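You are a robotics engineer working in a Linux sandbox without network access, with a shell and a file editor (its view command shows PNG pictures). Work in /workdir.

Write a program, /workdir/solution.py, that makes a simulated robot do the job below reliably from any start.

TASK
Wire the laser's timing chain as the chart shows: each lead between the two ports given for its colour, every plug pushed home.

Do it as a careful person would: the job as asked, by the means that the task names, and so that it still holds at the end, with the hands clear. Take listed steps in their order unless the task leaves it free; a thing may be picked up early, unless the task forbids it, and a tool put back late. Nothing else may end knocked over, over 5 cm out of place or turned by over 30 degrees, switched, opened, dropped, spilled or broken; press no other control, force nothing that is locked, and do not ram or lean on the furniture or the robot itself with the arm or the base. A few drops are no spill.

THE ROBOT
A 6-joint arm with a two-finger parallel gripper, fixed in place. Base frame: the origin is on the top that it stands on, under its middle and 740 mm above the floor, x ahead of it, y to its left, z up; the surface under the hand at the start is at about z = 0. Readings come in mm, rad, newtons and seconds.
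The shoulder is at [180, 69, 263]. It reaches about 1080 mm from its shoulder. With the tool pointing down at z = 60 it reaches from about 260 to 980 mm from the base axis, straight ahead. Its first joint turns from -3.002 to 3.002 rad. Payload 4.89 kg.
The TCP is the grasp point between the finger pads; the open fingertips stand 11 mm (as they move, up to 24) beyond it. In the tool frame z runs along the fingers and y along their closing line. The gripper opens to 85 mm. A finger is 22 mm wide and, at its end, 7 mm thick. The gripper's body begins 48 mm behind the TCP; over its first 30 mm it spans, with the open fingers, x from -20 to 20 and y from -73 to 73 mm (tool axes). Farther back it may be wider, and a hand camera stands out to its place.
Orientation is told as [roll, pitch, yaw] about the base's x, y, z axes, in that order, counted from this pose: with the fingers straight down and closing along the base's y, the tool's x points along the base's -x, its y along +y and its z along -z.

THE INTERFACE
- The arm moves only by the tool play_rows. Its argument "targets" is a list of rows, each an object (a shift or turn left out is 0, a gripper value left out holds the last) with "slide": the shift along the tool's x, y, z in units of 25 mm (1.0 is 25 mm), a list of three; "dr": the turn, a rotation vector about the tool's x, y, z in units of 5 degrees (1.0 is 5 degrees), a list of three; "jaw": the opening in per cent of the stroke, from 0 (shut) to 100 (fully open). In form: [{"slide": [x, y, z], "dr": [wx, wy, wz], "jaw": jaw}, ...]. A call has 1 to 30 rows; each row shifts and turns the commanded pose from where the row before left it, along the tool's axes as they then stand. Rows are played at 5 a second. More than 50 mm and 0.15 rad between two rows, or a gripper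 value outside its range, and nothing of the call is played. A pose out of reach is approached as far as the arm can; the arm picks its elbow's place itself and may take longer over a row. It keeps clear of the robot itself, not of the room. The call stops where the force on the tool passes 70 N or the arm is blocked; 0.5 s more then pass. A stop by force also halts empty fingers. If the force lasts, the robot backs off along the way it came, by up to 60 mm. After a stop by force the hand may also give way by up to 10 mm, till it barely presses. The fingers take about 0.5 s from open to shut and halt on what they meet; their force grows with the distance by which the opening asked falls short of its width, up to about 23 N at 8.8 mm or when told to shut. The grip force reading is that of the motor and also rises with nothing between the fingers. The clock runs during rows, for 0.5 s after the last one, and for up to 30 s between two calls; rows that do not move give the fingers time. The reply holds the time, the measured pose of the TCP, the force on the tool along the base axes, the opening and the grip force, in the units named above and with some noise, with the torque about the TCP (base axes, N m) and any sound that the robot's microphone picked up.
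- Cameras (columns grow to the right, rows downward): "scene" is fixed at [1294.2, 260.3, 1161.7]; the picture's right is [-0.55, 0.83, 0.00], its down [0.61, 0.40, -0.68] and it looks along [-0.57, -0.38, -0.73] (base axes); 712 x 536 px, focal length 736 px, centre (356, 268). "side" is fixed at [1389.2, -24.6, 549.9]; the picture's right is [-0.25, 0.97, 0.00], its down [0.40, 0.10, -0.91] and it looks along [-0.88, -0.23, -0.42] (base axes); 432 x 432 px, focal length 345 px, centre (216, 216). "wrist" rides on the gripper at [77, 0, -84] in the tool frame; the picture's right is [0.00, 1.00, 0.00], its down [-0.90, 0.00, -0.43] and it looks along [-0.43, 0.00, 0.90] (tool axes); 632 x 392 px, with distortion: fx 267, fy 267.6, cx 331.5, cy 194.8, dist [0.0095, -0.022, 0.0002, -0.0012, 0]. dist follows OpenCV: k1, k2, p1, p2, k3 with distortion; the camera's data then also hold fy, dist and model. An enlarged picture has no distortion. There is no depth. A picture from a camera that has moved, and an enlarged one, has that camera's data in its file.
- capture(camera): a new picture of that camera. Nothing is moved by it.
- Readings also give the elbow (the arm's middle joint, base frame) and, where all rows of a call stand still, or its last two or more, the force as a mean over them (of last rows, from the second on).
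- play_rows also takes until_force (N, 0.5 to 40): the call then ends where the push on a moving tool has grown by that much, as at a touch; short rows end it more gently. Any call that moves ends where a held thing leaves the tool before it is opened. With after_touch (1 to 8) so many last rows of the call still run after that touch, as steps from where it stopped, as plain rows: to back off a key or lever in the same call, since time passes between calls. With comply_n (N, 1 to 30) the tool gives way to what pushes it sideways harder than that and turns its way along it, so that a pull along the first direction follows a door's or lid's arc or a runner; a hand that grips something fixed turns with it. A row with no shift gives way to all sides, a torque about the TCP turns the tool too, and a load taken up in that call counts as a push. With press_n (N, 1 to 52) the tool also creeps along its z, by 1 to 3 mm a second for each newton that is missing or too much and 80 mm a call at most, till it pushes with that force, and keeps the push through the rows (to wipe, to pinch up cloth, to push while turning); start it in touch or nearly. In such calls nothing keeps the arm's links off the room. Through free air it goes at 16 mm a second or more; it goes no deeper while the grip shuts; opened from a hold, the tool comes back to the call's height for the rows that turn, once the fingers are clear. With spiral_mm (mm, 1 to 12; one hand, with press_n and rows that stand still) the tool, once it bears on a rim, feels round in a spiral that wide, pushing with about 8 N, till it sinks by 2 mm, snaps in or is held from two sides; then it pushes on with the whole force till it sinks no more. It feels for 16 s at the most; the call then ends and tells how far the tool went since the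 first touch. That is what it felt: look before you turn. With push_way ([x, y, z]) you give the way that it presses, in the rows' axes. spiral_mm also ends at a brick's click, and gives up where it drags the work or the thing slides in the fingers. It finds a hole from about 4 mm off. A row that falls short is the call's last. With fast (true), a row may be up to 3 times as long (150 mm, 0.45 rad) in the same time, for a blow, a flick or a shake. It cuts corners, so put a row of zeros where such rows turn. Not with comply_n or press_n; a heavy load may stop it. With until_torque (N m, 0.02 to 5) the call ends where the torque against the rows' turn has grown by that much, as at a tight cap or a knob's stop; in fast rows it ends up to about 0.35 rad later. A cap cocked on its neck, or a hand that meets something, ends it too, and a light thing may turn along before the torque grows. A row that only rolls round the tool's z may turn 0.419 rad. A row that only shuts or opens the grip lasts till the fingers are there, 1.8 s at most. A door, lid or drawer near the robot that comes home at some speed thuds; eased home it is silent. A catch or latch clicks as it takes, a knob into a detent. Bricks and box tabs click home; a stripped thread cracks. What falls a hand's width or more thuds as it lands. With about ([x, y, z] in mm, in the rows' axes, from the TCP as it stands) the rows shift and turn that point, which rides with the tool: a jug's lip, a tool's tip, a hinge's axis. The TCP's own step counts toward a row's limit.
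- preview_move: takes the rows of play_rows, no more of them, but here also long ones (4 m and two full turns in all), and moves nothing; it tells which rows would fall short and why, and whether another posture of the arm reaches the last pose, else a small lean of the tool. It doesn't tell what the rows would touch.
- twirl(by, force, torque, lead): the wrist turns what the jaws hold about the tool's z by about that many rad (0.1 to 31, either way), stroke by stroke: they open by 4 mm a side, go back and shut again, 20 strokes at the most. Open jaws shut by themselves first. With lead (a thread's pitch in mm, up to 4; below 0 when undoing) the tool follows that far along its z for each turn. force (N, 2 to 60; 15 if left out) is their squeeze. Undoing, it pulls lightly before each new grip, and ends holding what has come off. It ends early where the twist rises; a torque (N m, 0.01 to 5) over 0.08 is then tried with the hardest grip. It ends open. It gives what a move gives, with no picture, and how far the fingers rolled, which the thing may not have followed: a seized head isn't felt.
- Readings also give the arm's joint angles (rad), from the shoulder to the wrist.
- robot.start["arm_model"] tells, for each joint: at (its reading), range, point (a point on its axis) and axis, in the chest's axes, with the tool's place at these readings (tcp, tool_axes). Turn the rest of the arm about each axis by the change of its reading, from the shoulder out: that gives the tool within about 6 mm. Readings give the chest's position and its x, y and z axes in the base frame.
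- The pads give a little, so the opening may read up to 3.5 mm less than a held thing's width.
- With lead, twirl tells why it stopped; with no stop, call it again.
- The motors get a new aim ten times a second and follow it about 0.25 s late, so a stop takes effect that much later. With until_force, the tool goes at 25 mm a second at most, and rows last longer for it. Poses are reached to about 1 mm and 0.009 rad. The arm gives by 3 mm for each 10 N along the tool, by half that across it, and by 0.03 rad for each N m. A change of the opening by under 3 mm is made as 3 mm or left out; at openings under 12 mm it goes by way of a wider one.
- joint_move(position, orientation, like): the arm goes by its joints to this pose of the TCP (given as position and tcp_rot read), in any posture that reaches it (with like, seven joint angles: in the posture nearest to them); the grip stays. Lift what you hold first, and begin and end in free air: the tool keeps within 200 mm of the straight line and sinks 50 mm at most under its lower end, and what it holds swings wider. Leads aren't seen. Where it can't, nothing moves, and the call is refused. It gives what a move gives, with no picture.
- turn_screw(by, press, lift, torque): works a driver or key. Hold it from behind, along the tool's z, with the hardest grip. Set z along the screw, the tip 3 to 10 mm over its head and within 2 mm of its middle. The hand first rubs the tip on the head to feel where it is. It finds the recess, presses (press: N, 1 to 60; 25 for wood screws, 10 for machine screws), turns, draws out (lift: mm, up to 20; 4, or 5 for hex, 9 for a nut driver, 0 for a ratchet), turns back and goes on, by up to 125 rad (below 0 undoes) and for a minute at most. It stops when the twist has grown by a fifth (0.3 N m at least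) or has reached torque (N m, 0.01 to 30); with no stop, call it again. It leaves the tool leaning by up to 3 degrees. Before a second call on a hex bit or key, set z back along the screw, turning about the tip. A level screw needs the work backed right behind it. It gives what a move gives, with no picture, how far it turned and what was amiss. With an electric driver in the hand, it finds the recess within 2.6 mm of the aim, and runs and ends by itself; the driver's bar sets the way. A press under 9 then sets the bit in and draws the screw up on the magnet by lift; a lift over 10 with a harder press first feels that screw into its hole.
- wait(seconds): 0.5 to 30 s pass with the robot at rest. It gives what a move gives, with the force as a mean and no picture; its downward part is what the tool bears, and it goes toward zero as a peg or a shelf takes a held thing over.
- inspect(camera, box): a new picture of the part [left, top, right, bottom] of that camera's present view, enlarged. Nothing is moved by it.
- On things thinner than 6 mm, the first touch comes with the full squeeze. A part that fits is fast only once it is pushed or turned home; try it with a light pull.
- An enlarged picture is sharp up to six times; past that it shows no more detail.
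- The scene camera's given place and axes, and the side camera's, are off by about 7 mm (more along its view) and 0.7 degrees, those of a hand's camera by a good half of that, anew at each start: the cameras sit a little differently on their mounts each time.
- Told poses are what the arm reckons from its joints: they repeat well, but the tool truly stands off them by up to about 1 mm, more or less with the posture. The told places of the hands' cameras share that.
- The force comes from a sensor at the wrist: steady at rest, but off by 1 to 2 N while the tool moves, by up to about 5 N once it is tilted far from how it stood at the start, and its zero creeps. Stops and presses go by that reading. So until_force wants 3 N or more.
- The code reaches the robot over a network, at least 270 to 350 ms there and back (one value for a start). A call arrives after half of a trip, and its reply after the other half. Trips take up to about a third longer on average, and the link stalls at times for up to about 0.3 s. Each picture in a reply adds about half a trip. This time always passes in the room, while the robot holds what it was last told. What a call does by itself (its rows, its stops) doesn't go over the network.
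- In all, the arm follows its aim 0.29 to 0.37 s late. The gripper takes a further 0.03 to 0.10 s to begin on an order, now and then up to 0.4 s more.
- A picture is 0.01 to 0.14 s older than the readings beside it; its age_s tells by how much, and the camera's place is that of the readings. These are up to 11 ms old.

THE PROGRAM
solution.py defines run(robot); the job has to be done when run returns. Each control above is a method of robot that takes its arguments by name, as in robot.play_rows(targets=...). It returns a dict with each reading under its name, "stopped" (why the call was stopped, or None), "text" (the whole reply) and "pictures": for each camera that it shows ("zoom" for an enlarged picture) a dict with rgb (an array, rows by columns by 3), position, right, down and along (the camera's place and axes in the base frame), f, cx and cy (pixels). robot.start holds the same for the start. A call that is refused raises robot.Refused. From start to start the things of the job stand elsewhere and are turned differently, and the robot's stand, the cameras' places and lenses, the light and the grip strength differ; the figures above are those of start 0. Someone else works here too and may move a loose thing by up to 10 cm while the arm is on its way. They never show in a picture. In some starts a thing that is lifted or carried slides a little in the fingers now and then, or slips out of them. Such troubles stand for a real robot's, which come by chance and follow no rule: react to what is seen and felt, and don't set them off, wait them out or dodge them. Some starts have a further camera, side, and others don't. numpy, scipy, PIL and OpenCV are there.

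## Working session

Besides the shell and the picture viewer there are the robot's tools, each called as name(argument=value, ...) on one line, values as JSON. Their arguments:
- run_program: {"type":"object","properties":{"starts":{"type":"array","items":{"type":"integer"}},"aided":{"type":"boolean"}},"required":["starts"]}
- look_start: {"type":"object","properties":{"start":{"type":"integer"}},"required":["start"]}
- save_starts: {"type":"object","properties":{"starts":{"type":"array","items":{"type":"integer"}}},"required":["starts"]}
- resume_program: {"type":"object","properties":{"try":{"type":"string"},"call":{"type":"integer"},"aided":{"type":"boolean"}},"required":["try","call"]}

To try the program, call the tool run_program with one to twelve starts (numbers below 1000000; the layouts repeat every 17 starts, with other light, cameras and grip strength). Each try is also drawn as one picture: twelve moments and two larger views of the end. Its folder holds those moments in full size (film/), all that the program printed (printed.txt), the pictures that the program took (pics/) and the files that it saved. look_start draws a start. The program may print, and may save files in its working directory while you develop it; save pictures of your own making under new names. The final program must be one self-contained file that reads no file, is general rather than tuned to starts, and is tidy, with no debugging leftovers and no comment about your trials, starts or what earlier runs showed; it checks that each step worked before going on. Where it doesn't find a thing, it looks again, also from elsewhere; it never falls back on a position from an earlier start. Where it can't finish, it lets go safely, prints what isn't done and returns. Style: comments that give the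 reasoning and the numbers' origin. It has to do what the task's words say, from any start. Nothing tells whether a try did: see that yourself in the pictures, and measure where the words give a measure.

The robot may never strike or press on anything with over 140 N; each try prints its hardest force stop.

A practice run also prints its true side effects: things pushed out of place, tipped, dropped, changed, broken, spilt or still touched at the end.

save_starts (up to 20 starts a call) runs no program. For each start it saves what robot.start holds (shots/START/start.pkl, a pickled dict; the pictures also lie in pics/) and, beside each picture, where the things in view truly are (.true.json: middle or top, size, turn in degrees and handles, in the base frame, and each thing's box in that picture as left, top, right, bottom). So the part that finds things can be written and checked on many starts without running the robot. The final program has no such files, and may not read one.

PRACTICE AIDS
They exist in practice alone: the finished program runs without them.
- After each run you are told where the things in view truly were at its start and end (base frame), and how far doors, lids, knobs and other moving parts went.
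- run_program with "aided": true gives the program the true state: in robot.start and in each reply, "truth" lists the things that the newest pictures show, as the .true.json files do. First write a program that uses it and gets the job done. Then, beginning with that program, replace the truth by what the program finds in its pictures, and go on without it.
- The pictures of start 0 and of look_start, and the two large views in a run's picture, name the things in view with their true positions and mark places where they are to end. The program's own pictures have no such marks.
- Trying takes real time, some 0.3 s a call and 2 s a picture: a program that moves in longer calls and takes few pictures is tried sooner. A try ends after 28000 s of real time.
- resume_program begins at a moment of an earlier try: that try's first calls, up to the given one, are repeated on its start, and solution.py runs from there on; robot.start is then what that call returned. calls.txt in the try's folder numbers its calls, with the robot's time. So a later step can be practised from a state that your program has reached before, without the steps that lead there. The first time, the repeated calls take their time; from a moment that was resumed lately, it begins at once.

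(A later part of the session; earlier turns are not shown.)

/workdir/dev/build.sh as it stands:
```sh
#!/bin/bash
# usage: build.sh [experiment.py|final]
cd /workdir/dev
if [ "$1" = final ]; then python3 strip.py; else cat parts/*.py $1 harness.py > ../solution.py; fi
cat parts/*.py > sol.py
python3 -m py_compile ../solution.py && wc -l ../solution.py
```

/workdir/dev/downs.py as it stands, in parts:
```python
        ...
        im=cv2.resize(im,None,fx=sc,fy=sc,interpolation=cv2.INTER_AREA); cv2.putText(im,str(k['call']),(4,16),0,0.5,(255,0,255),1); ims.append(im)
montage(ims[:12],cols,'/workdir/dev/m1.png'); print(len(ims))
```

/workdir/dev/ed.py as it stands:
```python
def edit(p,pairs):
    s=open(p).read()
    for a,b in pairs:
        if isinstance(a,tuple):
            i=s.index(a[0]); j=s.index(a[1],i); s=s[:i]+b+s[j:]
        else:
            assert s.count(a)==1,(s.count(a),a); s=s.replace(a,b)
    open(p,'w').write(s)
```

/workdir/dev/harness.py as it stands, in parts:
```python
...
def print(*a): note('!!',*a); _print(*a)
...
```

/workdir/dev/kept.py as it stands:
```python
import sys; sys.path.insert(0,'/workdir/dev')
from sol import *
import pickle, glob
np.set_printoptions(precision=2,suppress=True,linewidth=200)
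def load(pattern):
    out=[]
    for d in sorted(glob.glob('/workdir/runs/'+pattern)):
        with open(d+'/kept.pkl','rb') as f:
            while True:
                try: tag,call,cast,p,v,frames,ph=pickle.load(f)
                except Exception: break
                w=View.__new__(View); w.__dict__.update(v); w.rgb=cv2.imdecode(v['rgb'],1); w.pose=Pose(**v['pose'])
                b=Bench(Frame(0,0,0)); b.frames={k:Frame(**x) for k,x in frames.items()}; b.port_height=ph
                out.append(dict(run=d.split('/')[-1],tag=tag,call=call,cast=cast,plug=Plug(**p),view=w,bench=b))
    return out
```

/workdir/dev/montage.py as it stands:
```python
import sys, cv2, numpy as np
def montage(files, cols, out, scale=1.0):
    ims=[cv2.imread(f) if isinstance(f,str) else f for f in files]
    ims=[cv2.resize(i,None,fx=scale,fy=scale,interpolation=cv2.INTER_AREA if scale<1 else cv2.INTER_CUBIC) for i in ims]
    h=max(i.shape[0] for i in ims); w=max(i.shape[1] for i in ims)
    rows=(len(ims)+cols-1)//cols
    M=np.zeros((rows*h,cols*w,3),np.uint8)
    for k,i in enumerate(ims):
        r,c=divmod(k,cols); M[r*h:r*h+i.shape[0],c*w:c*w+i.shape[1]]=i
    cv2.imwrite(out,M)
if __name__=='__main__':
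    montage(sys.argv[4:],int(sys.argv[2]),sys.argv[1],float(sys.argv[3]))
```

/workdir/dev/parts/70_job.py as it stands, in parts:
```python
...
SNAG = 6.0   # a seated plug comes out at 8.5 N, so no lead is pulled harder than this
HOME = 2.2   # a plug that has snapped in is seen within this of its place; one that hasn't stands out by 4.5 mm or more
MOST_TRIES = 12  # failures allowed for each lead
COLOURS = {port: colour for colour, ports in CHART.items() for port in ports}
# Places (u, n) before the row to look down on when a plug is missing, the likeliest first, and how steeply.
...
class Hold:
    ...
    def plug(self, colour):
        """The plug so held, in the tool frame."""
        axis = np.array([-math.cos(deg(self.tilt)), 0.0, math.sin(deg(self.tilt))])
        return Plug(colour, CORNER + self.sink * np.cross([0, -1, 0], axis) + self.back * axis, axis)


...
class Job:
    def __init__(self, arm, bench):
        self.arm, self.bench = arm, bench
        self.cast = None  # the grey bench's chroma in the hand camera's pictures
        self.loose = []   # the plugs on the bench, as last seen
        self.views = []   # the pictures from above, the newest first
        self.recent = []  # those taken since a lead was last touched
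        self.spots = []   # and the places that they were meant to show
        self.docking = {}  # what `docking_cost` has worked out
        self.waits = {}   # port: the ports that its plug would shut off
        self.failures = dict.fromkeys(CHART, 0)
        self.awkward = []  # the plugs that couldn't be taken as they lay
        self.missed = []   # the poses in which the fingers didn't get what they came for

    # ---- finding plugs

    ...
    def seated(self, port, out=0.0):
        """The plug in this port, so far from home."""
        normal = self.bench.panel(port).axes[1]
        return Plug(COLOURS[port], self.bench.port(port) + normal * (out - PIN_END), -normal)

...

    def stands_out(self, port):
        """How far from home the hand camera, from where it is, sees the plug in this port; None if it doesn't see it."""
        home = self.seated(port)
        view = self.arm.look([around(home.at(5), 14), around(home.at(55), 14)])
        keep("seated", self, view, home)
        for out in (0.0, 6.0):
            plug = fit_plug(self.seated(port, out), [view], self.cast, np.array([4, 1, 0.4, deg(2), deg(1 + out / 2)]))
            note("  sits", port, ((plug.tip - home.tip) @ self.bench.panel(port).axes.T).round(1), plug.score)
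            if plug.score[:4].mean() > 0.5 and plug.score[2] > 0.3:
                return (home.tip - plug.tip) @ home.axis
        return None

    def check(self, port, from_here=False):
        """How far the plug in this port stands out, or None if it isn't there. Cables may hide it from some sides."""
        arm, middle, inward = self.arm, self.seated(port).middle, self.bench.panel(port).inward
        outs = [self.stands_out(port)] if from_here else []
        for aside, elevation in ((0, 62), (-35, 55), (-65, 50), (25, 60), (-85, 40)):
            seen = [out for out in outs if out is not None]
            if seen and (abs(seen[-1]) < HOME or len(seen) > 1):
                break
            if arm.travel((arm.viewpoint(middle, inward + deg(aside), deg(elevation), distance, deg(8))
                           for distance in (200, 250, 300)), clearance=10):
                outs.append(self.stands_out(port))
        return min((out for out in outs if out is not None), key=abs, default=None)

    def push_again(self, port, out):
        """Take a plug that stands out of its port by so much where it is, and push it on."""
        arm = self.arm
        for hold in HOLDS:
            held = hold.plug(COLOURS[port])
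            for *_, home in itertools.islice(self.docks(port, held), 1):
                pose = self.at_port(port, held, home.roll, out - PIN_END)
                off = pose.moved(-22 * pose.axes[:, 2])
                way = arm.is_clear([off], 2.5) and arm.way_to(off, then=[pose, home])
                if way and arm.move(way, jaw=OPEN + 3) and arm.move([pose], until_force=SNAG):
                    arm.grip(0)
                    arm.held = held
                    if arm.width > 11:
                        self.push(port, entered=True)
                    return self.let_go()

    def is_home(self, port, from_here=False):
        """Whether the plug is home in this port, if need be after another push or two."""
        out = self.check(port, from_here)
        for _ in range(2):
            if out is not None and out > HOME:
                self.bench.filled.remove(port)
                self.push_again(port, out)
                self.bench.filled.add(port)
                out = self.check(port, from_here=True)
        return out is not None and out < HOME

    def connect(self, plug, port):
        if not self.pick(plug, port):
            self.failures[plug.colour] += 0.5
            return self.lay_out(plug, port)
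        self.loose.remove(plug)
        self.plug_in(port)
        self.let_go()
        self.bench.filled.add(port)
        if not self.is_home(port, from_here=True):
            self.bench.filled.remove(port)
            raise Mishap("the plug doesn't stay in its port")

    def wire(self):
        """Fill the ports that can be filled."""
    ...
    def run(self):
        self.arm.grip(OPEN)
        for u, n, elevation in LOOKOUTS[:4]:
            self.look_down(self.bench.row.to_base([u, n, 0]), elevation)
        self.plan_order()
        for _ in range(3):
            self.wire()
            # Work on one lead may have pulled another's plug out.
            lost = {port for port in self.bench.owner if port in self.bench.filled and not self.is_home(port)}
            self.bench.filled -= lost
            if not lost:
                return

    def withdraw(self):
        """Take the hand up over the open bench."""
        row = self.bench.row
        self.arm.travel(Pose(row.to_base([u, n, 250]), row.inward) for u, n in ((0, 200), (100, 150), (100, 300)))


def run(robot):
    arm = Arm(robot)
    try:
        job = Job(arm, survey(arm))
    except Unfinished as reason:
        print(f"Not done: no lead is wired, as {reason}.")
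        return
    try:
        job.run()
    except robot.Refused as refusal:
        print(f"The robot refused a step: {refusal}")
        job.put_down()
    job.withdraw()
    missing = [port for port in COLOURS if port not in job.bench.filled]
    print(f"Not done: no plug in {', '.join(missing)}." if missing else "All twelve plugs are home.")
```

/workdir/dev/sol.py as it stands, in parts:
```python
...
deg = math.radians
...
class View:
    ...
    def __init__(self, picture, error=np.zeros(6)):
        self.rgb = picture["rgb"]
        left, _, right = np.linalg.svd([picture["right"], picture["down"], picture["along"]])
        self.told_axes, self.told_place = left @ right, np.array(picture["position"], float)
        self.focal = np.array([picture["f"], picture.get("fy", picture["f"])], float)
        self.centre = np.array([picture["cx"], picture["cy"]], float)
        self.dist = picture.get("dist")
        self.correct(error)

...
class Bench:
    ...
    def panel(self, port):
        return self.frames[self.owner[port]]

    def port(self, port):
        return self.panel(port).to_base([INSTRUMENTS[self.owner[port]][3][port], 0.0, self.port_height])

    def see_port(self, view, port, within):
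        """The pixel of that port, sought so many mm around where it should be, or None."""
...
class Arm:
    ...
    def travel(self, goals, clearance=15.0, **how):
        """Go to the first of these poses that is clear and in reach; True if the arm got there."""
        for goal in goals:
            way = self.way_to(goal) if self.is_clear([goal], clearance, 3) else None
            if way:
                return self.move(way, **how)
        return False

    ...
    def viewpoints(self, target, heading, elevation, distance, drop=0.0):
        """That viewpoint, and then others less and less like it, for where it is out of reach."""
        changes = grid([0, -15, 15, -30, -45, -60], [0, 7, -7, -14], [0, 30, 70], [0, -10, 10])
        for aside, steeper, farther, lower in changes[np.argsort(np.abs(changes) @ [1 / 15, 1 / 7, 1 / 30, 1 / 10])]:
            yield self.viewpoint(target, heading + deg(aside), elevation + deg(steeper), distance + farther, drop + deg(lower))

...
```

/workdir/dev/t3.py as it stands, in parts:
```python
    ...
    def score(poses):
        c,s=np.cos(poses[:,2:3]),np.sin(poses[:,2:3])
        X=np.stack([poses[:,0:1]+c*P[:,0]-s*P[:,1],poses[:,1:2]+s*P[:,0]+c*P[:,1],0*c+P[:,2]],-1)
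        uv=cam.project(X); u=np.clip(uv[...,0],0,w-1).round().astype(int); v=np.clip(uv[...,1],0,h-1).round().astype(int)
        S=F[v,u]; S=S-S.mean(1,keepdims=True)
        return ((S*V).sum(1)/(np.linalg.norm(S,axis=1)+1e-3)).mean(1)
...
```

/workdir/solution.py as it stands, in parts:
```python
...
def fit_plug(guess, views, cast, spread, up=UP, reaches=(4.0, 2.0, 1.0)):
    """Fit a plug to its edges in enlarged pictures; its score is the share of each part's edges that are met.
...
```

```bash
cd /workdir/dev; python3 - <<'E'
from ed import edit
edit('parts/70_job.py',[
("""HOME = 2.2   # a plug that has snapped in is seen within this of its place; one that hasn't stands out by 4.5 mm or more
""","""HOME = 2.2   # a plug that has snapped in is seen within this of its place; one that hasn't stands out by 4.5 mm or more
SNUG = 1.0   # and within this when it is seen squarely from above, unless a pull has made it slide
"""),
("""        self.missed = []   # the poses in which the fingers didn't get what they came for
""","""        self.missed = []   # the poses in which the fingers didn't get what they came for
        self.proud = set()  # the ports whose plugs were last seen standing out
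"""),
(("    def stands_out(self, port):\n","        home = self.seated(port)\n"),'''    def stands_out(self, port):
        """How far from home the hand camera sees this port's plug: infinite if the port is empty, None if it is hidden."""
'''),
("""                return (home.tip - plug.tip) @ home.axis
        return None
""","""                return (home.tip - plug.tip) @ home.axis
        return None if self.bench.see_port(view, port, 4) is None else math.inf
"""),
(("    def check(self, port, from_here=False):\n","    def push_again(self, port, out):\n"),'''    def check(self, port, limit, from_here=False):
        """How far the plug in this port stands out. Where that is over the limit or hidden, other sides are tried."""
        arm, middle, inward = self.arm, self.seated(port).middle, self.bench.panel(port).inward
        outs = [self.stands_out(port)] if from_here else []
        for aside, elevation in ((0, 62), (-35, 55), (-65, 50), (25, 60), (-85, 40)):
            seen = [out for out in outs if out is not None]
            if seen and (seen[-1] < limit or len(seen) > 1):
                break
            if arm.travel(itertools.islice(arm.viewpoints(middle, inward + deg(aside), deg(elevation), 200, deg(8)), 50), 10):
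                outs.append(self.stands_out(port))
        # If no side shows the port, the last push, which was felt to go home, still stands.
        return min((out for out in outs if out is not None), default=0.0)

'''),
(("    def is_home(self, port, from_here=False):\n","    def connect(self, plug, port):\n"),'''    def tend(self, port, limit, from_here=False):
        """Look at the plug in this port, and push it again if it stands out by over the limit; True if it didn't."""
        first = out = self.check(port, limit, from_here)
        for allowed in (limit, HOME):
            if allowed < out < math.inf:
                self.bench.filled.remove(port)
                self.push_again(port, out)
                self.bench.filled.add(port)
                out = self.check(port, HOME, from_here=True)
        self.proud.discard(port)
        if out == math.inf:
            self.bench.filled.remove(port)
        elif out > HOME:
            self.proud.add(port)
        return first <= limit

'''),
("""        if not self.is_home(port, from_here=True):
            self.bench.filled.remove(port)
""","""        self.tend(port, HOME, from_here=True)
        if port not in self.bench.filled:
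"""),
(("        for _ in range(3):\n            self.wire()\n","    def withdraw(self):\n"),'''        # Work on one lead may draw another's plug out, so all are looked at again until none has needed a hand.
        for limit in (SNUG, HOME, HOME, HOME):
            self.wire()
            if all([self.tend(port, limit) for port in self.bench.owner if port in self.bench.filled]):
                return

'''),
("""    missing = [port for port in COLOURS if port not in job.bench.filled]
    print(f"Not done: no plug in {', '.join(missing)}." if missing else "All twelve plugs are home.")
""","""    missing = [port for port in COLOURS if port not in job.bench.filled - job.proud]
    print(f"Not done: no plug is home in {', '.join(missing)}." if missing else "All twelve plugs are home.")
"""),
])
E
./build.sh empty.py; sed -n '/def stands_out/,/def wire/p' parts/70_job.py | head -90; cat > t25.py <<'E'
"""false 'empty' findings on pictures of seated plugs"""
from kept import *
n=f=0
for k in load('02[89]_*')+load('030_*'):
    if k['tag']=='seated':
        b=k['bench']; port=min(b.owner,key=lambda p: math.dist(b.port(p),k['plug'].tip)); n+=1
        if b.see_port(k['view'],port,4) is not None: f+=1; print(k['run'],k['call'],port)
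print(n,f)
E
python3 t25.py
```

```text
1861 ../solution.py
    def stands_out(self, port):
        """How far from home the hand camera sees this port's plug: infinite if the port is empty, None if it is hidden."""
        home = self.seated(port)
        view = self.arm.look([around(home.at(5), 14), around(home.at(55), 14)])
        keep("seated", self, view, home)
        for out in (0.0, 6.0):
            plug = fit_plug(self.seated(port, out), [view], self.cast, np.array([4, 1, 0.4, deg(2), deg(1 + out / 2)]))
            note("  sits", port, ((plug.tip - home.tip) @ self.bench.panel(port).axes.T).round(1), plug.score)
            if plug.score[:4].mean() > 0.5 and plug.score[2] > 0.3:
                return (home.tip - plug.tip) @ home.axis
        return None if self.bench.see_port(view, port, 4) is None else math.inf

    def check(self, port, limit, from_here=False):
        """How far the plug in this port stands out. Where that is over the limit or hidden, other sides are tried."""
        arm, middle, inward = self.arm, self.seated(port).middle, self.bench.panel(port).inward
        outs = [self.stands_out(port)] if from_here else []
        for aside, elevation in ((0, 62), (-35, 55), (-65, 50), (25, 60), (-85, 40)):
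            seen = [out for out in outs if out is not None]
            if seen and (seen[-1] < limit or len(seen) > 1):
                break
            if arm.travel(itertools.islice(arm.viewpoints(middle, inward + deg(aside), deg(elevation), 200, deg(8)), 50), 10):
                outs.append(self.stands_out(port))
        # If no side shows the port, the last push, which was felt to go home, still stands.
        return min((out for out in outs if out is not None), default=0.0)

    def push_again(self, port, out):
        """Take a plug that stands out of its port by so much where it is, and push it on."""
        arm = self.arm
        for hold in HOLDS:
            held = hold.plug(COLOURS[port])
            for *_, home in itertools.islice(self.docks(port, held), 1):
                pose = self.at_port(port, held, home.roll, out - PIN_END)
                off = pose.moved(-22 * pose.axes[:, 2])
                way = arm.is_clear([off], 2.5) and arm.way_to(off, then=[pose, home])
                if way and arm.move(way, jaw=OPEN + 3) and arm.move([pose], until_force=SNAG):
                    arm.grip(0)
                    arm.held = held
                    if arm.width > 11:
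                        self.push(port, entered=True)
                    return self.let_go()

    def tend(self, port, limit, from_here=False):
        """Look at the plug in this port, and push it again if it stands out by over the limit; True if it didn't."""
        first = out = self.check(port, limit, from_here)
        for allowed in (limit, HOME):
            if allowed < out < math.inf:
                self.bench.filled.remove(port)
                self.push_again(port, out)
                self.bench.filled.add(port)
                out = self.check(port, HOME, from_here=True)
        self.proud.discard(port)
        if out == math.inf:
            self.bench.filled.remove(port)
        elif out > HOME:
            self.proud.add(port)
        return first <= limit

    def connect(self, plug, port):
        if not self.pick(plug, port):
            self.failures[plug.colour] += 0.5
            return self.lay_out(plug, port)
        self.loose.remove(plug)
        self.plug_in(port)
        self.let_go()
        self.bench.filled.add(port)
        self.tend(port, HOME, from_here=True)
        if port not in self.bench.filled:
            raise Mishap("the plug doesn't stay in its port")

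    def wire(self):
029_start361 417 C
029_start361 419 C
029_start361 421 C
029_start361 423 C
029_start361 425 C
455 5
```

```bash
cd /workdir/dev; python3 - <<'E'
from ed import edit
edit('parts/70_job.py',[
("""            if plug.score[:4].mean() > 0.5 and plug.score[2] > 0.3:
                return (home.tip - plug.tip) @ home.axis
""","""            out = (home.tip - plug.tip) @ home.axis
            if plug.score[:4].mean() > 0.5 and plug.score[2] > 0.3 and out > -HOME:
                return out
"""),
("""        for out in (0.0, 6.0):
            plug = fit_plug(self.seated(port, out), [view], self.cast, np.array([4, 1, 0.4, deg(2), deg(1 + out / 2)]))
""","""        for guess in (0.0, 6.0):
            plug = fit_plug(self.seated(port, guess), [view], self.cast, np.array([4, 1, 0.4, deg(2), deg(1 + guess / 2)]))
"""),
])
E
cp -r parts old/parts_v32; ./build.sh final; awk 'length>130{print FILENAME": "FNR}' ../solution.py; python3 -c "
for s in range(1000,1012): print(s,s%17,end='; ')"
```

```text
1807 ../solution.py
../solution.py: 1497
../solution.py: 1520
1000 14; 1001 15; 1002 16; 1003 0; 1004 1; 1005 2; 1006 3; 1007 4; 1008 5; 1009 6; 1010 7; 1011 8; 
```

run_program(starts=[1000,1001,1002,1003,1004,1005,1006,1007,1008,1009])

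```text
start 1000: the program ran to its end; ended at 820 s after 445 calls; force stops 0; side effects: none; picture: runs/031_start1000/film.png
truly, at the start (base frame, mm): green lead middle [752.0, -150.0, 3.0]; green plug middle [595.0, -122.0, 7.0], turned -82.0 degrees; green plug middle [593.0, -165.0, 7.0], turned 77.0 degrees; white lead middle [171.0, -192.0, 3.0]; white plug middle [330.0, -172.0, 7.0], turned 99.0 degrees; white plug middle [329.0, -215.0, 7.0], turned -107.0 degrees; red lead middle [823.0, -338.0, 3.0]; red plug middle [665.0, -308.0, 7.0], turned -80.0 degrees; red plug middle [663.0, -350.0, 7.0], turned -80.0 degrees; orange lead middle [303.0, -137.0, 3.0]; orange plug middle [463.0, -125.0, 7.0], turned 96.0 degrees; orange plug middle [461.0, -168.0, 7.0], turned -103.0 degrees; yellow lead middle [691.0, -398.0, 3.0]; yellow plug middle [552.0, -318.0, 7.0], turned -79.0 degrees; yellow plug middle [536.0, -358.0, 7.0], turned 33.0 degrees; blue lead middle [312.0, -246.0, 3.0]
truly, at the end (base frame, mm): green lead middle [460.0, -301.0, 20.0]; green plug middle [370.0, -438.0, 40.0], turned -3.0 degrees; green plug middle [545.0, -438.0, 39.0], turned 137.0 degrees; white lead middle [261.0, -382.0, 15.0]; white plug middle [155.0, -438.0, 40.0], turned 20.0 degrees; white plug middle [455.0, -438.0, 40.0], turned 166.0 degrees; red lead middle [780.0, -344.0, 14.0]; red plug middle [811.0, -405.0, 40.0], turned -177.0 degrees; red plug middle [635.0, -438.0, 40.0], turned 177.0 degrees; orange lead middle [247.0, -290.0, 15.0]; orange plug middle [210.0, -438.0, 40.0], turned 152.0 degrees; orange plug middle [310.0, -438.0, 40.0], turned 66.0 degrees; yellow lead middle [742.0, -388.0, 14.0]; yellow plug middle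 [754.0, -421.0, 40.0], turned 37.0 degrees; yellow plug middle [590.0, -438.0, 40.0], turned 12.0 degrees; blue lead middle [278.0, -407.0, 17.0]
All twelve plugs are home.

start 1001: the program ran to its end; ended at 847 s after 442 calls; force stops 0; side effects: none; picture: runs/031_start1001/film.png
truly, at the start (base frame, mm): green lead middle [808.0, -109.0, 3.0]; green plug middle [648.0, -106.0, 7.0], turned -73.0 degrees; green plug middle [653.0, -149.0, 7.0], turned 86.0 degrees; white lead middle [327.0, -195.0, 3.0]; white plug middle [438.0, -78.0, 7.0], turned 139.0 degrees; white plug middle [463.0, -114.0, 7.0], turned -62.0 degrees; red lead middle [617.0, -251.0, 3.0]; red plug middle [474.0, -256.0, 7.0], turned -102.0 degrees; red plug middle [462.0, -297.0, 7.0], turned 67.0 degrees; orange lead middle [316.0, -154.0, 4.0]; orange plug middle [475.0, -173.0, 7.0], turned -76.0 degrees; orange plug middle [458.0, -236.0, 7.0], turned 74.0 degrees; yellow lead middle [710.0, -276.0, 3.0]; yellow plug middle [550.0, -290.0, 7.0], turned -73.0 degrees; yellow plug middle [560.0, -332.0, 7.0], turned 92.0 degrees; blue lead middle [225.0, -315.0, 3.0]
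truly, at the end (base frame, mm): green lead middle [542.0, -282.0, 25.0]; green plug middle [370.0, -388.0, 40.0], turned 179.0 degrees; green plug middle [545.0, -388.0, 40.0], turned 179.0 degrees; white lead middle [295.0, -293.0, 24.0]; white plug middle [155.0, -388.0, 39.0], turned 6.0 degrees; white plug middle [455.0, -388.0, 40.0], turned 2.0 degrees; red lead middle [667.0, -266.0, 22.0]; red plug middle [813.0, -369.0, 40.0], turned -172.0 degrees; red plug middle [635.0, -388.0, 40.0], turned 35.0 degrees; orange lead middle [251.0, -240.0, 15.0]; orange plug middle [210.0, -388.0, 40.0], turned 1.0 degrees; orange plug middle [310.0, -388.0, 40.0], turned 35.0 degrees; yellow lead middle [637.0, -249.0, 16.0]; yellow plug middle [754.0, -378.0, 40.0], turned -178.0 degrees; yellow plug middle [590.0, -388.0, 40.0], turned 31.0 degrees; blue lead middle [281.0, -340.0, 19.0]
red lead to LAMP: the fingers came down on something
All twelve plugs are home.

start 1002: the program ran to its end; ended at 911 s after 450 calls; force stops 0; side effects: none; picture: runs/031_start1002/film.png
truly, at the start (base frame, mm): green lead middle [681.0, -130.0, 3.0]; green plug middle [521.0, -119.0, 7.0], turned -76.0 degrees; green plug middle [524.0, -162.0, 7.0], turned 83.0 degrees; white lead middle [384.0, -107.0, 3.0]; white plug middle [500.0, 4.0, 7.0], turned 135.0 degrees; white plug middle [525.0, -31.0, 7.0], turned -63.0 degrees; red lead middle [730.0, -226.0, 3.0]; red plug middle [571.0, -206.0, 7.0], turned -79.0 degrees; red plug middle [571.0, -249.0, 7.0], turned 80.0 degrees; orange lead middle [332.0, -262.0, 3.0]; orange plug middle [462.0, -263.0, 7.0], turned 131.0 degrees; orange plug middle [485.0, -300.0, 7.0], turned -69.0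 degrees; yellow lead middle [713.0, -315.0, 3.0]; yellow plug middle [553.0, -323.0, 7.0], turned -69.0 degrees; yellow plug middle [561.0, -365.0, 7.0], turned 90.0 degrees; blue lead middle [219.0, -375.0, 3.0]
truly, at the end (base frame, mm): green lead middle [460.0, -237.0, 14.0]; green plug middle [370.0, -388.0, 40.0], turned 7.0 degrees; green plug middle [545.0, -388.0, 40.0], turned 71.0 degrees; white lead middle [300.0, -274.0, 22.0]; white plug middle [155.0, -388.0, 39.0], turned 148.0 degrees; white plug middle [455.0, -388.0, 40.0], turned 91.0 degrees; red lead middle [732.0, -252.0, 18.0]; red plug middle [819.0, -384.0, 40.0], turned 177.0 degrees; red plug middle [635.0, -388.0, 40.0], turned 51.0 degrees; orange lead middle [289.0, -265.0, 19.0]; orange plug middle [210.0, -388.0, 40.0], turned 63.0 degrees; orange plug middle [310.0, -388.0, 40.0], turned 92.0 degrees; yellow lead middle [701.0, -264.0, 17.0]; yellow plug middle [591.0, -387.0, 40.0], turned 25.0 degrees; yellow plug middle [758.0, -385.0, 40.0], turned -180.0 degrees; blue lead middle [284.0, -358.0, 16.0]
yellow lead to Q-SWITCH: the plug is not where it was seen
yellow lead to Q-SWITCH: the lead is caught
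All twelve plugs are home.

start 1003: the program ran to its end; ended at 961 s after 499 calls; force stops 0; side effects: none; picture: runs/031_start1003/film.png
truly, at the start (base frame, mm): green lead middle [746.0, -208.0, 3.0]; green plug middle [610.0, -123.0, 6.0], turned 63.0 degrees; green plug middle [592.0, -162.0, 6.0], turned 65.0 degrees; white lead middle [364.0, -169.0, 3.0]; white plug middle [476.0, -55.0, 7.0], turned -65.0 degrees; white plug middle [502.0, -89.0, 7.0], turned -130.0 degrees; red lead middle [726.0, -263.0, 3.0]; red plug middle [571.0, -246.0, 6.0], turned -93.0 degrees; red plug middle [564.0, -275.0, 6.0], turned -90.0 degrees; orange lead middle [276.0, -120.0, 4.0]; orange plug middle [424.0, -187.0, 7.0], turned 25.0 degrees; orange plug middle [396.0, -225.0, 7.0], turned -118.0 degrees; yellow lead middle [782.0, -323.0, 3.0]; yellow plug middle [622.0, -331.0, 7.0], turned 93.0 degrees; yellow plug middle [630.0, -373.0, 7.0], turned 59.0 degrees; blue lead middle [194.0, -388.0, 3.0]
truly, at the end (base frame, mm): green lead middle [524.0, -331.0, 18.0]; green plug middle [370.0, -438.0, 40.0], turned 180.0 degrees; green plug middle [545.0, -438.0, 40.0], turned 14.0 degrees; white lead middle [303.0, -330.0, 22.0]; white plug middle [155.0, -438.0, 40.0], turned -175.0 degrees; white plug middle [455.0, -438.0, 40.0], turned 10.0 degrees; red lead middle [694.0, -308.0, 17.0]; red plug middle [820.0, -421.0, 40.0], turned -172.0 degrees; red plug middle [635.0, -438.0, 40.0], turned 2.0 degrees; orange lead middle [247.0, -290.0, 15.0]; orange plug middle [210.0, -438.0, 40.0], turned 2.0 degrees; orange plug middle [310.0, -438.0, 39.0], turned 149.0 degrees; yellow lead middle [714.0, -377.0, 13.0];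 yellow plug middle [761.0, -423.0, 40.0], turned -176.0 degrees; yellow plug middle [590.0, -438.0, 39.0], turned 152.0 degrees; blue lead middle [281.0, -384.0, 22.0]
yellow lead to Q-SWITCH: the fingers came down on something
yellow lead to Q-SWITCH: the fingers came down on something
yellow lead to Q-SWITCH: the lead is caught
blue lead to TRIG: the fingers came down on something
All twelve plugs are home.

start 1004: the program ran to its end; ended at 778 s after 417 calls; force stops 0; side effects: none; picture: runs/031_start1004/film.png
truly, at the start (base frame, mm): green lead middle [839.0, -145.0, 3.0]; green plug middle [678.0, -124.0, 7.0], turned 82.0 degrees; green plug middle [683.0, -163.0, 7.0], turned 92.0 degrees; white lead middle [343.0, -104.0, 3.0]; white plug middle [496.0, -59.0, 7.0], turned 107.0 degrees; white plug middle [503.0, -101.0, 7.0], turned -91.0 degrees; red lead middle [674.0, -97.0, 4.0]; red plug middle [531.0, -165.0, 7.0], turned -52.0 degrees; red plug middle [556.0, -200.0, 7.0], turned -52.0 degrees; orange lead middle [290.0, -264.0, 4.0]; orange plug middle [453.0, -244.0, 6.0], turned 95.0 degrees; orange plug middle [443.0, -293.0, 6.0], turned 87.0 degrees; yellow lead middle [735.0, -253.0, 3.0]; yellow plug middle [582.0, -308.0, 7.0], turned -62.0 degrees; yellow plug middle [605.0, -344.0, 7.0], turned 115.0 degrees; blue lead middle [221.0, -283.0, 3.0]
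truly, at the end (base frame, mm): green lead middle [464.0, -236.0, 15.0]; green plug middle [370.0, -388.0, 39.0], turned 170.0 degrees; green plug middle [545.0, -388.0, 39.0], turned 132.0 degrees; white lead middle [307.0, -274.0, 19.0]; white plug middle [155.0, -388.0, 39.0], turned 34.0 degrees; white plug middle [455.0, -388.0, 40.0], turned 175.0 degrees; red lead middle [727.0, -257.0, 18.0]; red plug middle [815.0, -388.0, 40.0], turned 172.0 degrees; red plug middle [635.0, -388.0, 40.0], turned 7.0 degrees; orange lead middle [238.0, -245.0, 14.0]; orange plug middle [210.0, -388.0, 40.0], turned 3.0 degrees; orange plug middle [310.0, -388.0, 40.0], turned 3.0 degrees; yellow lead middle [686.0, -254.0, 14.0]; yellow plug middle [755.0, -388.0, 40.0], turned 177.0 degrees; yellow plug middle [590.0, -388.0, 40.0], turned 74.0 degrees; blue lead middle [293.0, -317.0, 23.0]
All twelve plugs are home.

start 1005: the program ran to its end; ended at 800 s after 443 calls; force stops 0; side effects: none; picture: runs/031_start1005/film.png
truly, at the start (base frame, mm): green lead middle [699.0, 75.0, 3.0]; green plug middle [556.0, 2.0, 7.0], turned -45.0 degrees; green plug middle [581.0, -33.0, 7.0], turned 114.0 degrees; white lead middle [254.0, -31.0, 3.0]; white plug middle [414.0, -33.0, 7.0], turned 90.0 degrees; white plug middle [407.0, -76.0, 7.0], turned -108.0 degrees; red lead middle [648.0, -178.0, 3.0]; red plug middle [490.0, -152.0, 7.0], turned -82.0 degrees; red plug middle [489.0, -195.0, 7.0], turned 78.0 degrees; orange lead middle [167.0, -181.0, 3.0]; orange plug middle [320.0, -132.0, 7.0], turned 109.0 degrees; orange plug middle [327.0, -175.0, 7.0], turned -89.0 degrees; yellow lead middle [726.0, -287.0, 3.0]; yellow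 plug middle [576.0, -256.0, 7.0], turned -103.0 degrees; yellow plug middle [563.0, -297.0, 7.0], turned 69.0 degrees; blue lead middle [192.0, -314.0, 3.0]
truly, at the end (base frame, mm): green lead middle [409.0, -200.0, 20.0]; green plug middle [320.0, -338.0, 40.0], turned 161.0 degrees; green plug middle [495.0, -338.0, 40.0], turned 169.0 degrees; white lead middle [255.0, -226.0, 17.0]; white plug middle [105.0, -338.0, 40.0], turned 163.0 degrees; white plug middle [405.0, -338.0, 40.0], turned 157.0 degrees; red lead middle [673.0, -198.0, 16.0]; red plug middle [765.0, -338.0, 40.0], turned 17.0 degrees; red plug middle [585.0, -338.0, 39.0], turned 40.0 degrees; orange lead middle [220.0, -190.0, 14.0]; orange plug middle [160.0, -338.0, 40.0], turned 2.0 degrees; orange plug middle [260.0, -338.0, 40.0], turned 45.0 degrees; yellow lead middle [638.0, -205.0, 16.0]; yellow plug middle [705.0, -338.0, 40.0], turned 92.0 degrees; yellow plug middle [540.0, -338.0, 40.0], turned 1.0 degrees; blue lead middle [249.0, -257.0, 17.0]
All twelve plugs are home.

start 1006: the program ran to its end; ended at 860 s after 461 calls; force stops 0; side effects: none; picture: runs/031_start1006/film.png
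truly, at the start (base frame, mm): green lead middle [815.0, -238.0, 4.0]; green plug middle [672.0, -173.0, 6.0], turned 82.0 degrees; green plug middle [655.0, -211.0, 7.0], turned 115.0 degrees; white lead middle [232.0, -221.0, 3.0]; white plug middle [361.0, -119.0, 7.0], turned 98.0 degrees; white plug middle [377.0, -163.0, 7.0], turned -44.0 degrees; red lead middle [782.0, -227.0, 4.0]; red plug middle [623.0, -255.0, 6.0], turned 105.0 degrees; red plug middle [637.0, -293.0, 6.0], turned 109.0 degrees; orange lead middle [268.0, -179.0, 4.0]; orange plug middle [424.0, -218.0, 7.0], turned 70.0 degrees; orange plug middle [408.0, -258.0, 7.0], turned 75.0 degrees; yellow lead middle [697.0, -332.0, 3.0]; yellow plug middle [539.0, -303.0, 7.0], turned -56.0 degrees; yellow plug middle [558.0, -341.0, 7.0], turned 111.0 degrees; blue lead middle [270.0, -402.0, 3.0]
truly, at the end (base frame, mm): green lead middle [508.0, -359.0, 19.0]; green plug middle [370.0, -438.0, 40.0], turned 0.0 degrees; green plug middle [545.0, -438.0, 39.0], turned 119.0 degrees; white lead middle [309.0, -313.0, 19.0]; white plug middle [152.0, -410.0, 39.0], turned 16.0 degrees; white plug middle [455.0, -438.0, 40.0], turned 169.0 degrees; red lead middle [742.0, -313.0, 15.0]; red plug middle [815.0, -438.0, 40.0], turned 178.0 degrees; red plug middle [635.0, -438.0, 40.0], turned 177.0 degrees; orange lead middle [260.0, -281.0, 15.0]; orange plug middle [207.0, -414.0, 40.0], turned -2.0 degrees; orange plug middle [310.0, -438.0, 40.0], turned 51.0 degrees; yellow lead middle [753.0, -390.0, 15.0]; yellow plug middle [755.0, -438.0, 40.0], turned 40.0 degrees; yellow plug middle [590.0, -438.0, 40.0], turned 167.0 degrees; blue lead middle [301.0, -348.0, 16.0]
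white lead to E: the fingers came down on something
white lead to CH 2: the fingers came down on something
All twelve plugs are home.

start 1007: the program ran to its end; ended at 1338 s after 629 calls; force stops 0; side effects: none; picture: runs/031_start1007/film.png
truly, at the start (base frame, mm): green lead middle [505.0, -556.0, 3.0]; green plug middle [432.0, -413.0, 7.0], turned -135.0 degrees; green plug middle [397.0, -438.0, 7.0], turned 24.0 degrees; white lead middle [198.0, -111.0, 3.0]; white plug middle [288.0, -243.0, 7.0], turned 36.0 degrees; white plug middle [250.0, -262.0, 7.0], turned -162.0 degrees; red lead middle [297.0, -598.0, 3.0]; red plug middle [241.0, -444.0, 6.0], turned 26.0 degrees; red plug middle [205.0, -471.0, 6.0], turned 26.0 degrees; orange lead middle [111.0, -240.0, 3.0]; orange plug middle [232.0, -345.0, 7.0], turned 50.0 degrees; orange plug middle [199.0, -374.0, 7.0], turned -148.0 degrees; yellow lead middle [325.0, -775.0, 3.0]; yellow plug middle [309.0, -615.0, 7.0], turned 7.0 degrees; yellow plug middle [266.0, -626.0, 7.0], turned -133.0 degrees; blue lead middle [-44.0, -316.0, 3.0]
truly, at the end (base frame, mm): green lead middle [201.0, -425.0, 24.0]; green plug middle [58.0, -465.0, 40.0], turned 142.0 degrees; green plug middle [182.0, -589.0, 40.0], turned 110.0 degrees; white lead middle [56.0, -331.0, 29.0]; white plug middle [-94.0, -313.0, 40.0], turned -42.0 degrees; white plug middle [118.0, -525.0, 39.0], turned 129.0 degrees; red lead middle [407.0, -698.0, 16.0]; red plug middle [373.0, -780.0, 40.0], turned 128.0 degrees; red plug middle [246.0, -653.0, 40.0], turned 130.0 degrees; orange lead middle [84.0, -280.0, 15.0]; orange plug middle [-55.0, -352.0, 39.0], turned -41.0 degrees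; orange plug middle [15.0, -423.0, 40.0], turned -43.0 degrees; yellow lead middle [329.0, -715.0, 10.0]; yellow plug middle [330.0, -737.0, 40.0], turned 26.0 degrees; yellow plug middle [213.0, -621.0, 40.0], turned 136.0 degrees; blue lead middle [160.0, -408.0, 12.0]
blue lead to D: the plug slipped out of the fingers
blue lead to D: the lead is caught
blue lead to D: the lead is caught
blue lead to D: the lead is caught
blue lead to D: the lead is caught
blue lead to D: the lead is caught
blue lead to D: the lead is caught
blue lead to D: the lead is caught
blue lead to D: the lead is caught
Not done: no plug is home in D, TRIG.

start 1008: the program ran to its end; ended at 1385 s after 666 calls; force stops 0; side effects: none; picture: runs/031_start1008/film.png
truly, at the start (base frame, mm): green lead middle [700.0, 5.0, 3.0]; green plug middle [553.0, -59.0, 7.0], turned -49.0 degrees; green plug middle [575.0, -96.0, 7.0], turned 111.0 degrees; white lead middle [300.0, -70.0, 3.0]; white plug middle [461.0, -39.0, 6.0], turned 93.0 degrees; white plug middle [456.0, -83.0, 6.0], turned 93.0 degrees; red lead middle [723.0, -288.0, 4.0]; red plug middle [592.0, -187.0, 7.0], turned -116.0 degrees; red plug middle [584.0, -222.0, 7.0], turned 105.0 degrees; orange lead middle [336.0, -149.0, 3.0]; orange plug middle [486.0, -205.0, 6.0], turned -114.0 degrees; orange plug middle [466.0, -242.0, 6.0], turned -118.0 degrees; yellow lead middle [656.0, -285.0, 3.0]; yellow plug middle [492.0, -301.0, 7.0], turned -72.0 degrees; yellow plug middle [511.0, -344.0, 7.0], turned 97.0 degrees; blue lead middle [248.0, -324.0, 3.0]
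truly, at the end (base frame, mm): green lead middle [463.0, -238.0, 14.0]; green plug middle [370.0, -388.0, 40.0], turned 179.0 degrees; green plug middle [545.0, -388.0, 40.0], turned 170.0 degrees; white lead middle [297.0, -280.0, 21.0]; white plug middle [155.0, -388.0, 40.0], turned 177.0 degrees; white plug middle [455.0, -388.0, 40.0], turned 7.0 degrees; red lead middle [715.0, -295.0, 22.0]; red plug middle [635.0, -388.0, 40.0], turned -2.0 degrees; red plug middle [818.0, -345.0, 40.0], turned 0.0 degrees; orange lead middle [265.0, -240.0, 16.0]; orange plug middle [210.0, -388.0, 40.0], turned 177.0 degrees; orange plug middle [310.0, -388.0, 40.0], turned 178.0 degrees; yellow lead middle [708.0, -268.0, 16.0]; yellow plug middle [758.0, -345.0, 40.0], turned 77.0 degrees; yellow plug middle [590.0, -388.0, 40.0], turned 173.0 degrees; blue lead middle [304.0, -307.0, 28.0]
red lead to LAMP: the plug is not where it was seen
blue lead to TRIG: the fingers came down on something
blue lead to TRIG: the lead is caught
blue lead to TRIG: the lead is caught
red lead to A: the fingers came down on something
red lead to A: the fingers came down on something
red lead to A: the fingers came down on something
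red lead to A: the fingers came down on something
red lead to LAMP: the fingers came down on something
red lead to LAMP: the plug is not where it was seen
All twelve plugs are home.

start 1009: the program ran to its end; ended at 866 s after 457 calls; force stops 0; side effects: none; picture: runs/031_start1009/film.png
truly, at the start (base frame, mm): green lead middle [694.0, -33.0, 3.0]; green plug middle [536.0, -63.0, 7.0], turned -62.0 degrees; green plug middle [550.0, -103.0, 7.0], turned 98.0 degrees; white lead middle [318.0, -193.0, 3.0]; white plug middle [473.0, -145.0, 7.0], turned 108.0 degrees; white plug middle [476.0, -188.0, 7.0], turned -86.0 degrees; red lead middle [774.0, -193.0, 3.0]; red plug middle [616.0, -171.0, 7.0], turned -80.0 degrees; red plug middle [615.0, -214.0, 7.0], turned 79.0 degrees; orange lead middle [235.0, -254.0, 3.0]; orange plug middle [382.0, -191.0, 7.0], turned 106.0 degrees; orange plug middle [394.0, -234.0, 7.0], turned -88.0 degrees; yellow lead middle [699.0, -356.0, 3.0]; yellow plug middle [560.0, -276.0, 7.0], turned -102.0 degrees; yellow plug middle [544.0, -315.0, 7.0], turned 57.0 degrees; blue lead middle [185.0, -364.0, 3.0]
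truly, at the end (base frame, mm): green lead middle [460.0, -236.0, 16.0]; green plug middle [370.0, -388.0, 40.0], turned 176.0 degrees; green plug middle [545.0, -388.0, 40.0], turned 83.0 degrees; white lead middle [290.0, -319.0, 26.0]; white plug middle [155.0, -388.0, 39.0], turned 97.0 degrees; white plug middle [455.0, -388.0, 40.0], turned 14.0 degrees; red lead middle [726.0, -249.0, 17.0]; red plug middle [815.0, -388.0, 40.0], turned 173.0 degrees; red plug middle [635.0, -388.0, 39.0], turned 99.0 degrees; orange lead middle [196.0, -344.0, 12.0]; orange plug middle [210.0, -388.0, 40.0], turned 12.0 degrees; orange plug middle [310.0, -388.0, 40.0], turned 1.0 degrees; yellow lead middle [685.0, -253.0, 14.0]; yellow plug middle [755.0, -388.0, 40.0], turned 166.0 degrees; yellow plug middle [590.0, -388.0, 40.0], turned 45.0 degrees; blue lead middle [293.0, -358.0, 12.0]
blue lead to TRIG: the fingers came down on something
All twelve plugs are home.
```

```bash
cd /workdir/dev; cp ../solution.py old/final_v32.py; ls ../runs/031_start1007 ../runs/031_start1007/pics | head -20; ls ../runs/031_start1007/pics | wc -l; sed -n '168,176p' ../runs/031_start1007/calls.txt
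```

```text
../runs/031_start1007:
calls.txt
film
film.png
pics
printed.txt
solution.py

../runs/031_start1007/pics:
000_scene.json
000_scene.png
000_side.json
000_side.png
000_wrist.json
000_wrist.png
003_zoom.json
003_zoom.png
005_zoom.json
005_zoom.png
008_zoom.json
234
168 342.0 s inspect
169 344.2 s preview_move
170 347.4 s play_rows
171 347.8 s inspect
172 354.1 s preview_move
173 354.6 s preview_move
174 355.0 s preview_move
175 355.5 s preview_move
176 355.9 s preview_move
```

View /workdir/runs/031_start1007/film.png

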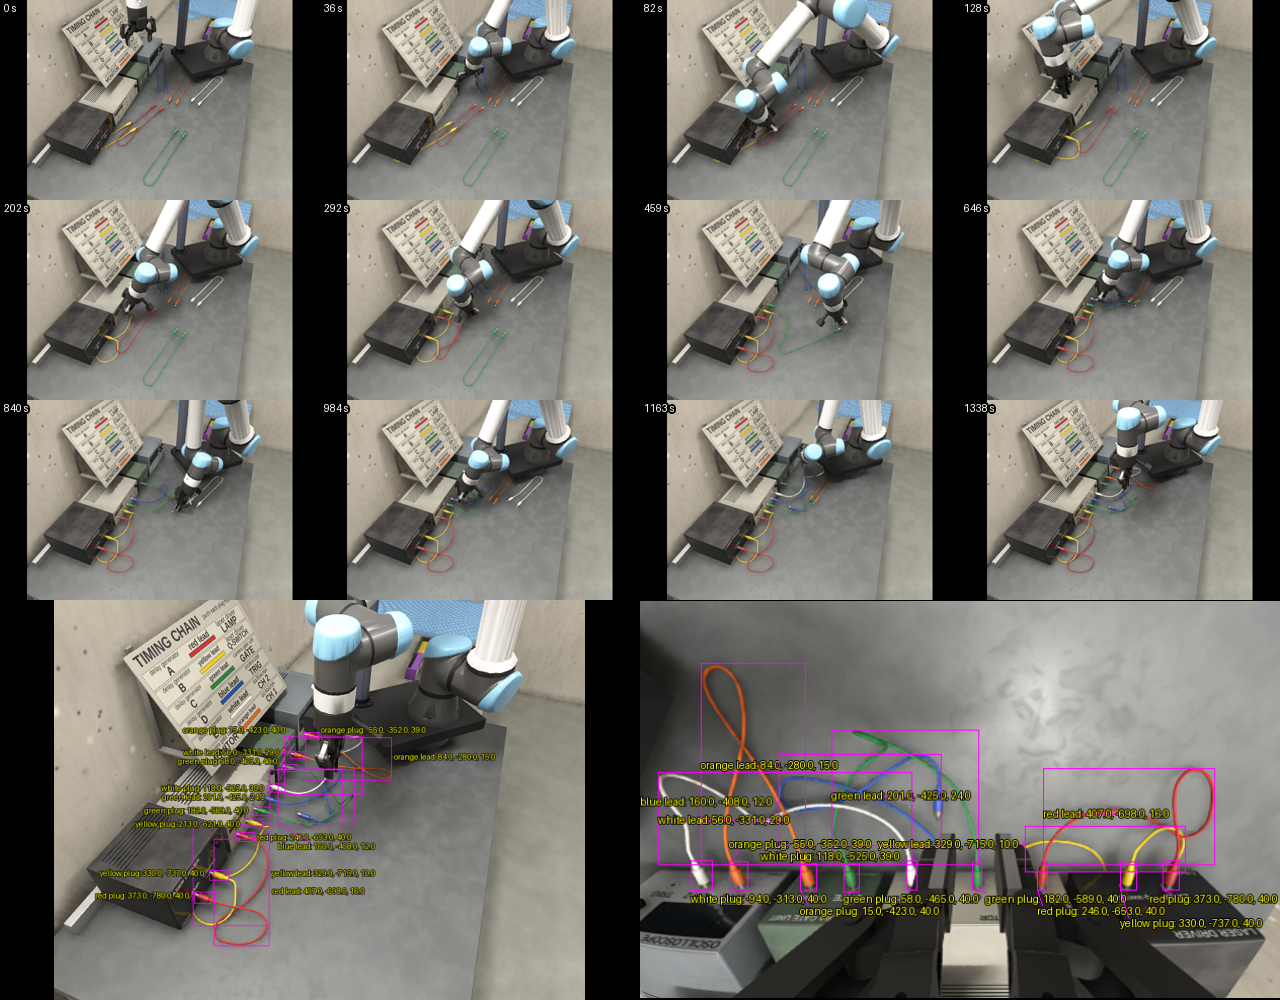

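```bash
cd /workdir/dev; cat > fp.py <<'E'
"""fp.py run a b cols scale [all]: the program's overhead pictures from a final-build run"""
import sys,glob,json,cv2,numpy as np
from montage import montage
run,a,b,cols,sc=sys.argv[1],int(sys.argv[2]),int(sys.argv[3]),int(sys.argv[4]),float(sys.argv[5]); ims=[]
for f in sorted(glob.glob(f'/workdir/runs/{run}/pics/*_zoom.json')):
    i=int(f.split('/')[-1].split('_')[0]); j=json.load(open(f))
    if a<=i<=b and (len(sys.argv)>6 or (abs(j['f']-466)<40 and j['position'][2]>250)):
        im=cv2.resize(cv2.imread(f[:-4]+'png'),None,fx=sc,fy=sc,interpolation=cv2.INTER_AREA); cv2.putText(im,str(i),(4,16),0,0.5,(255,0,255),1); ims.append(im)
print(len(ims)); montage(ims[:20],cols,'/workdir/dev/m1.png')
E
python3 fp.py 031_start1007 160 500 4 0.7
```

```text
17
```

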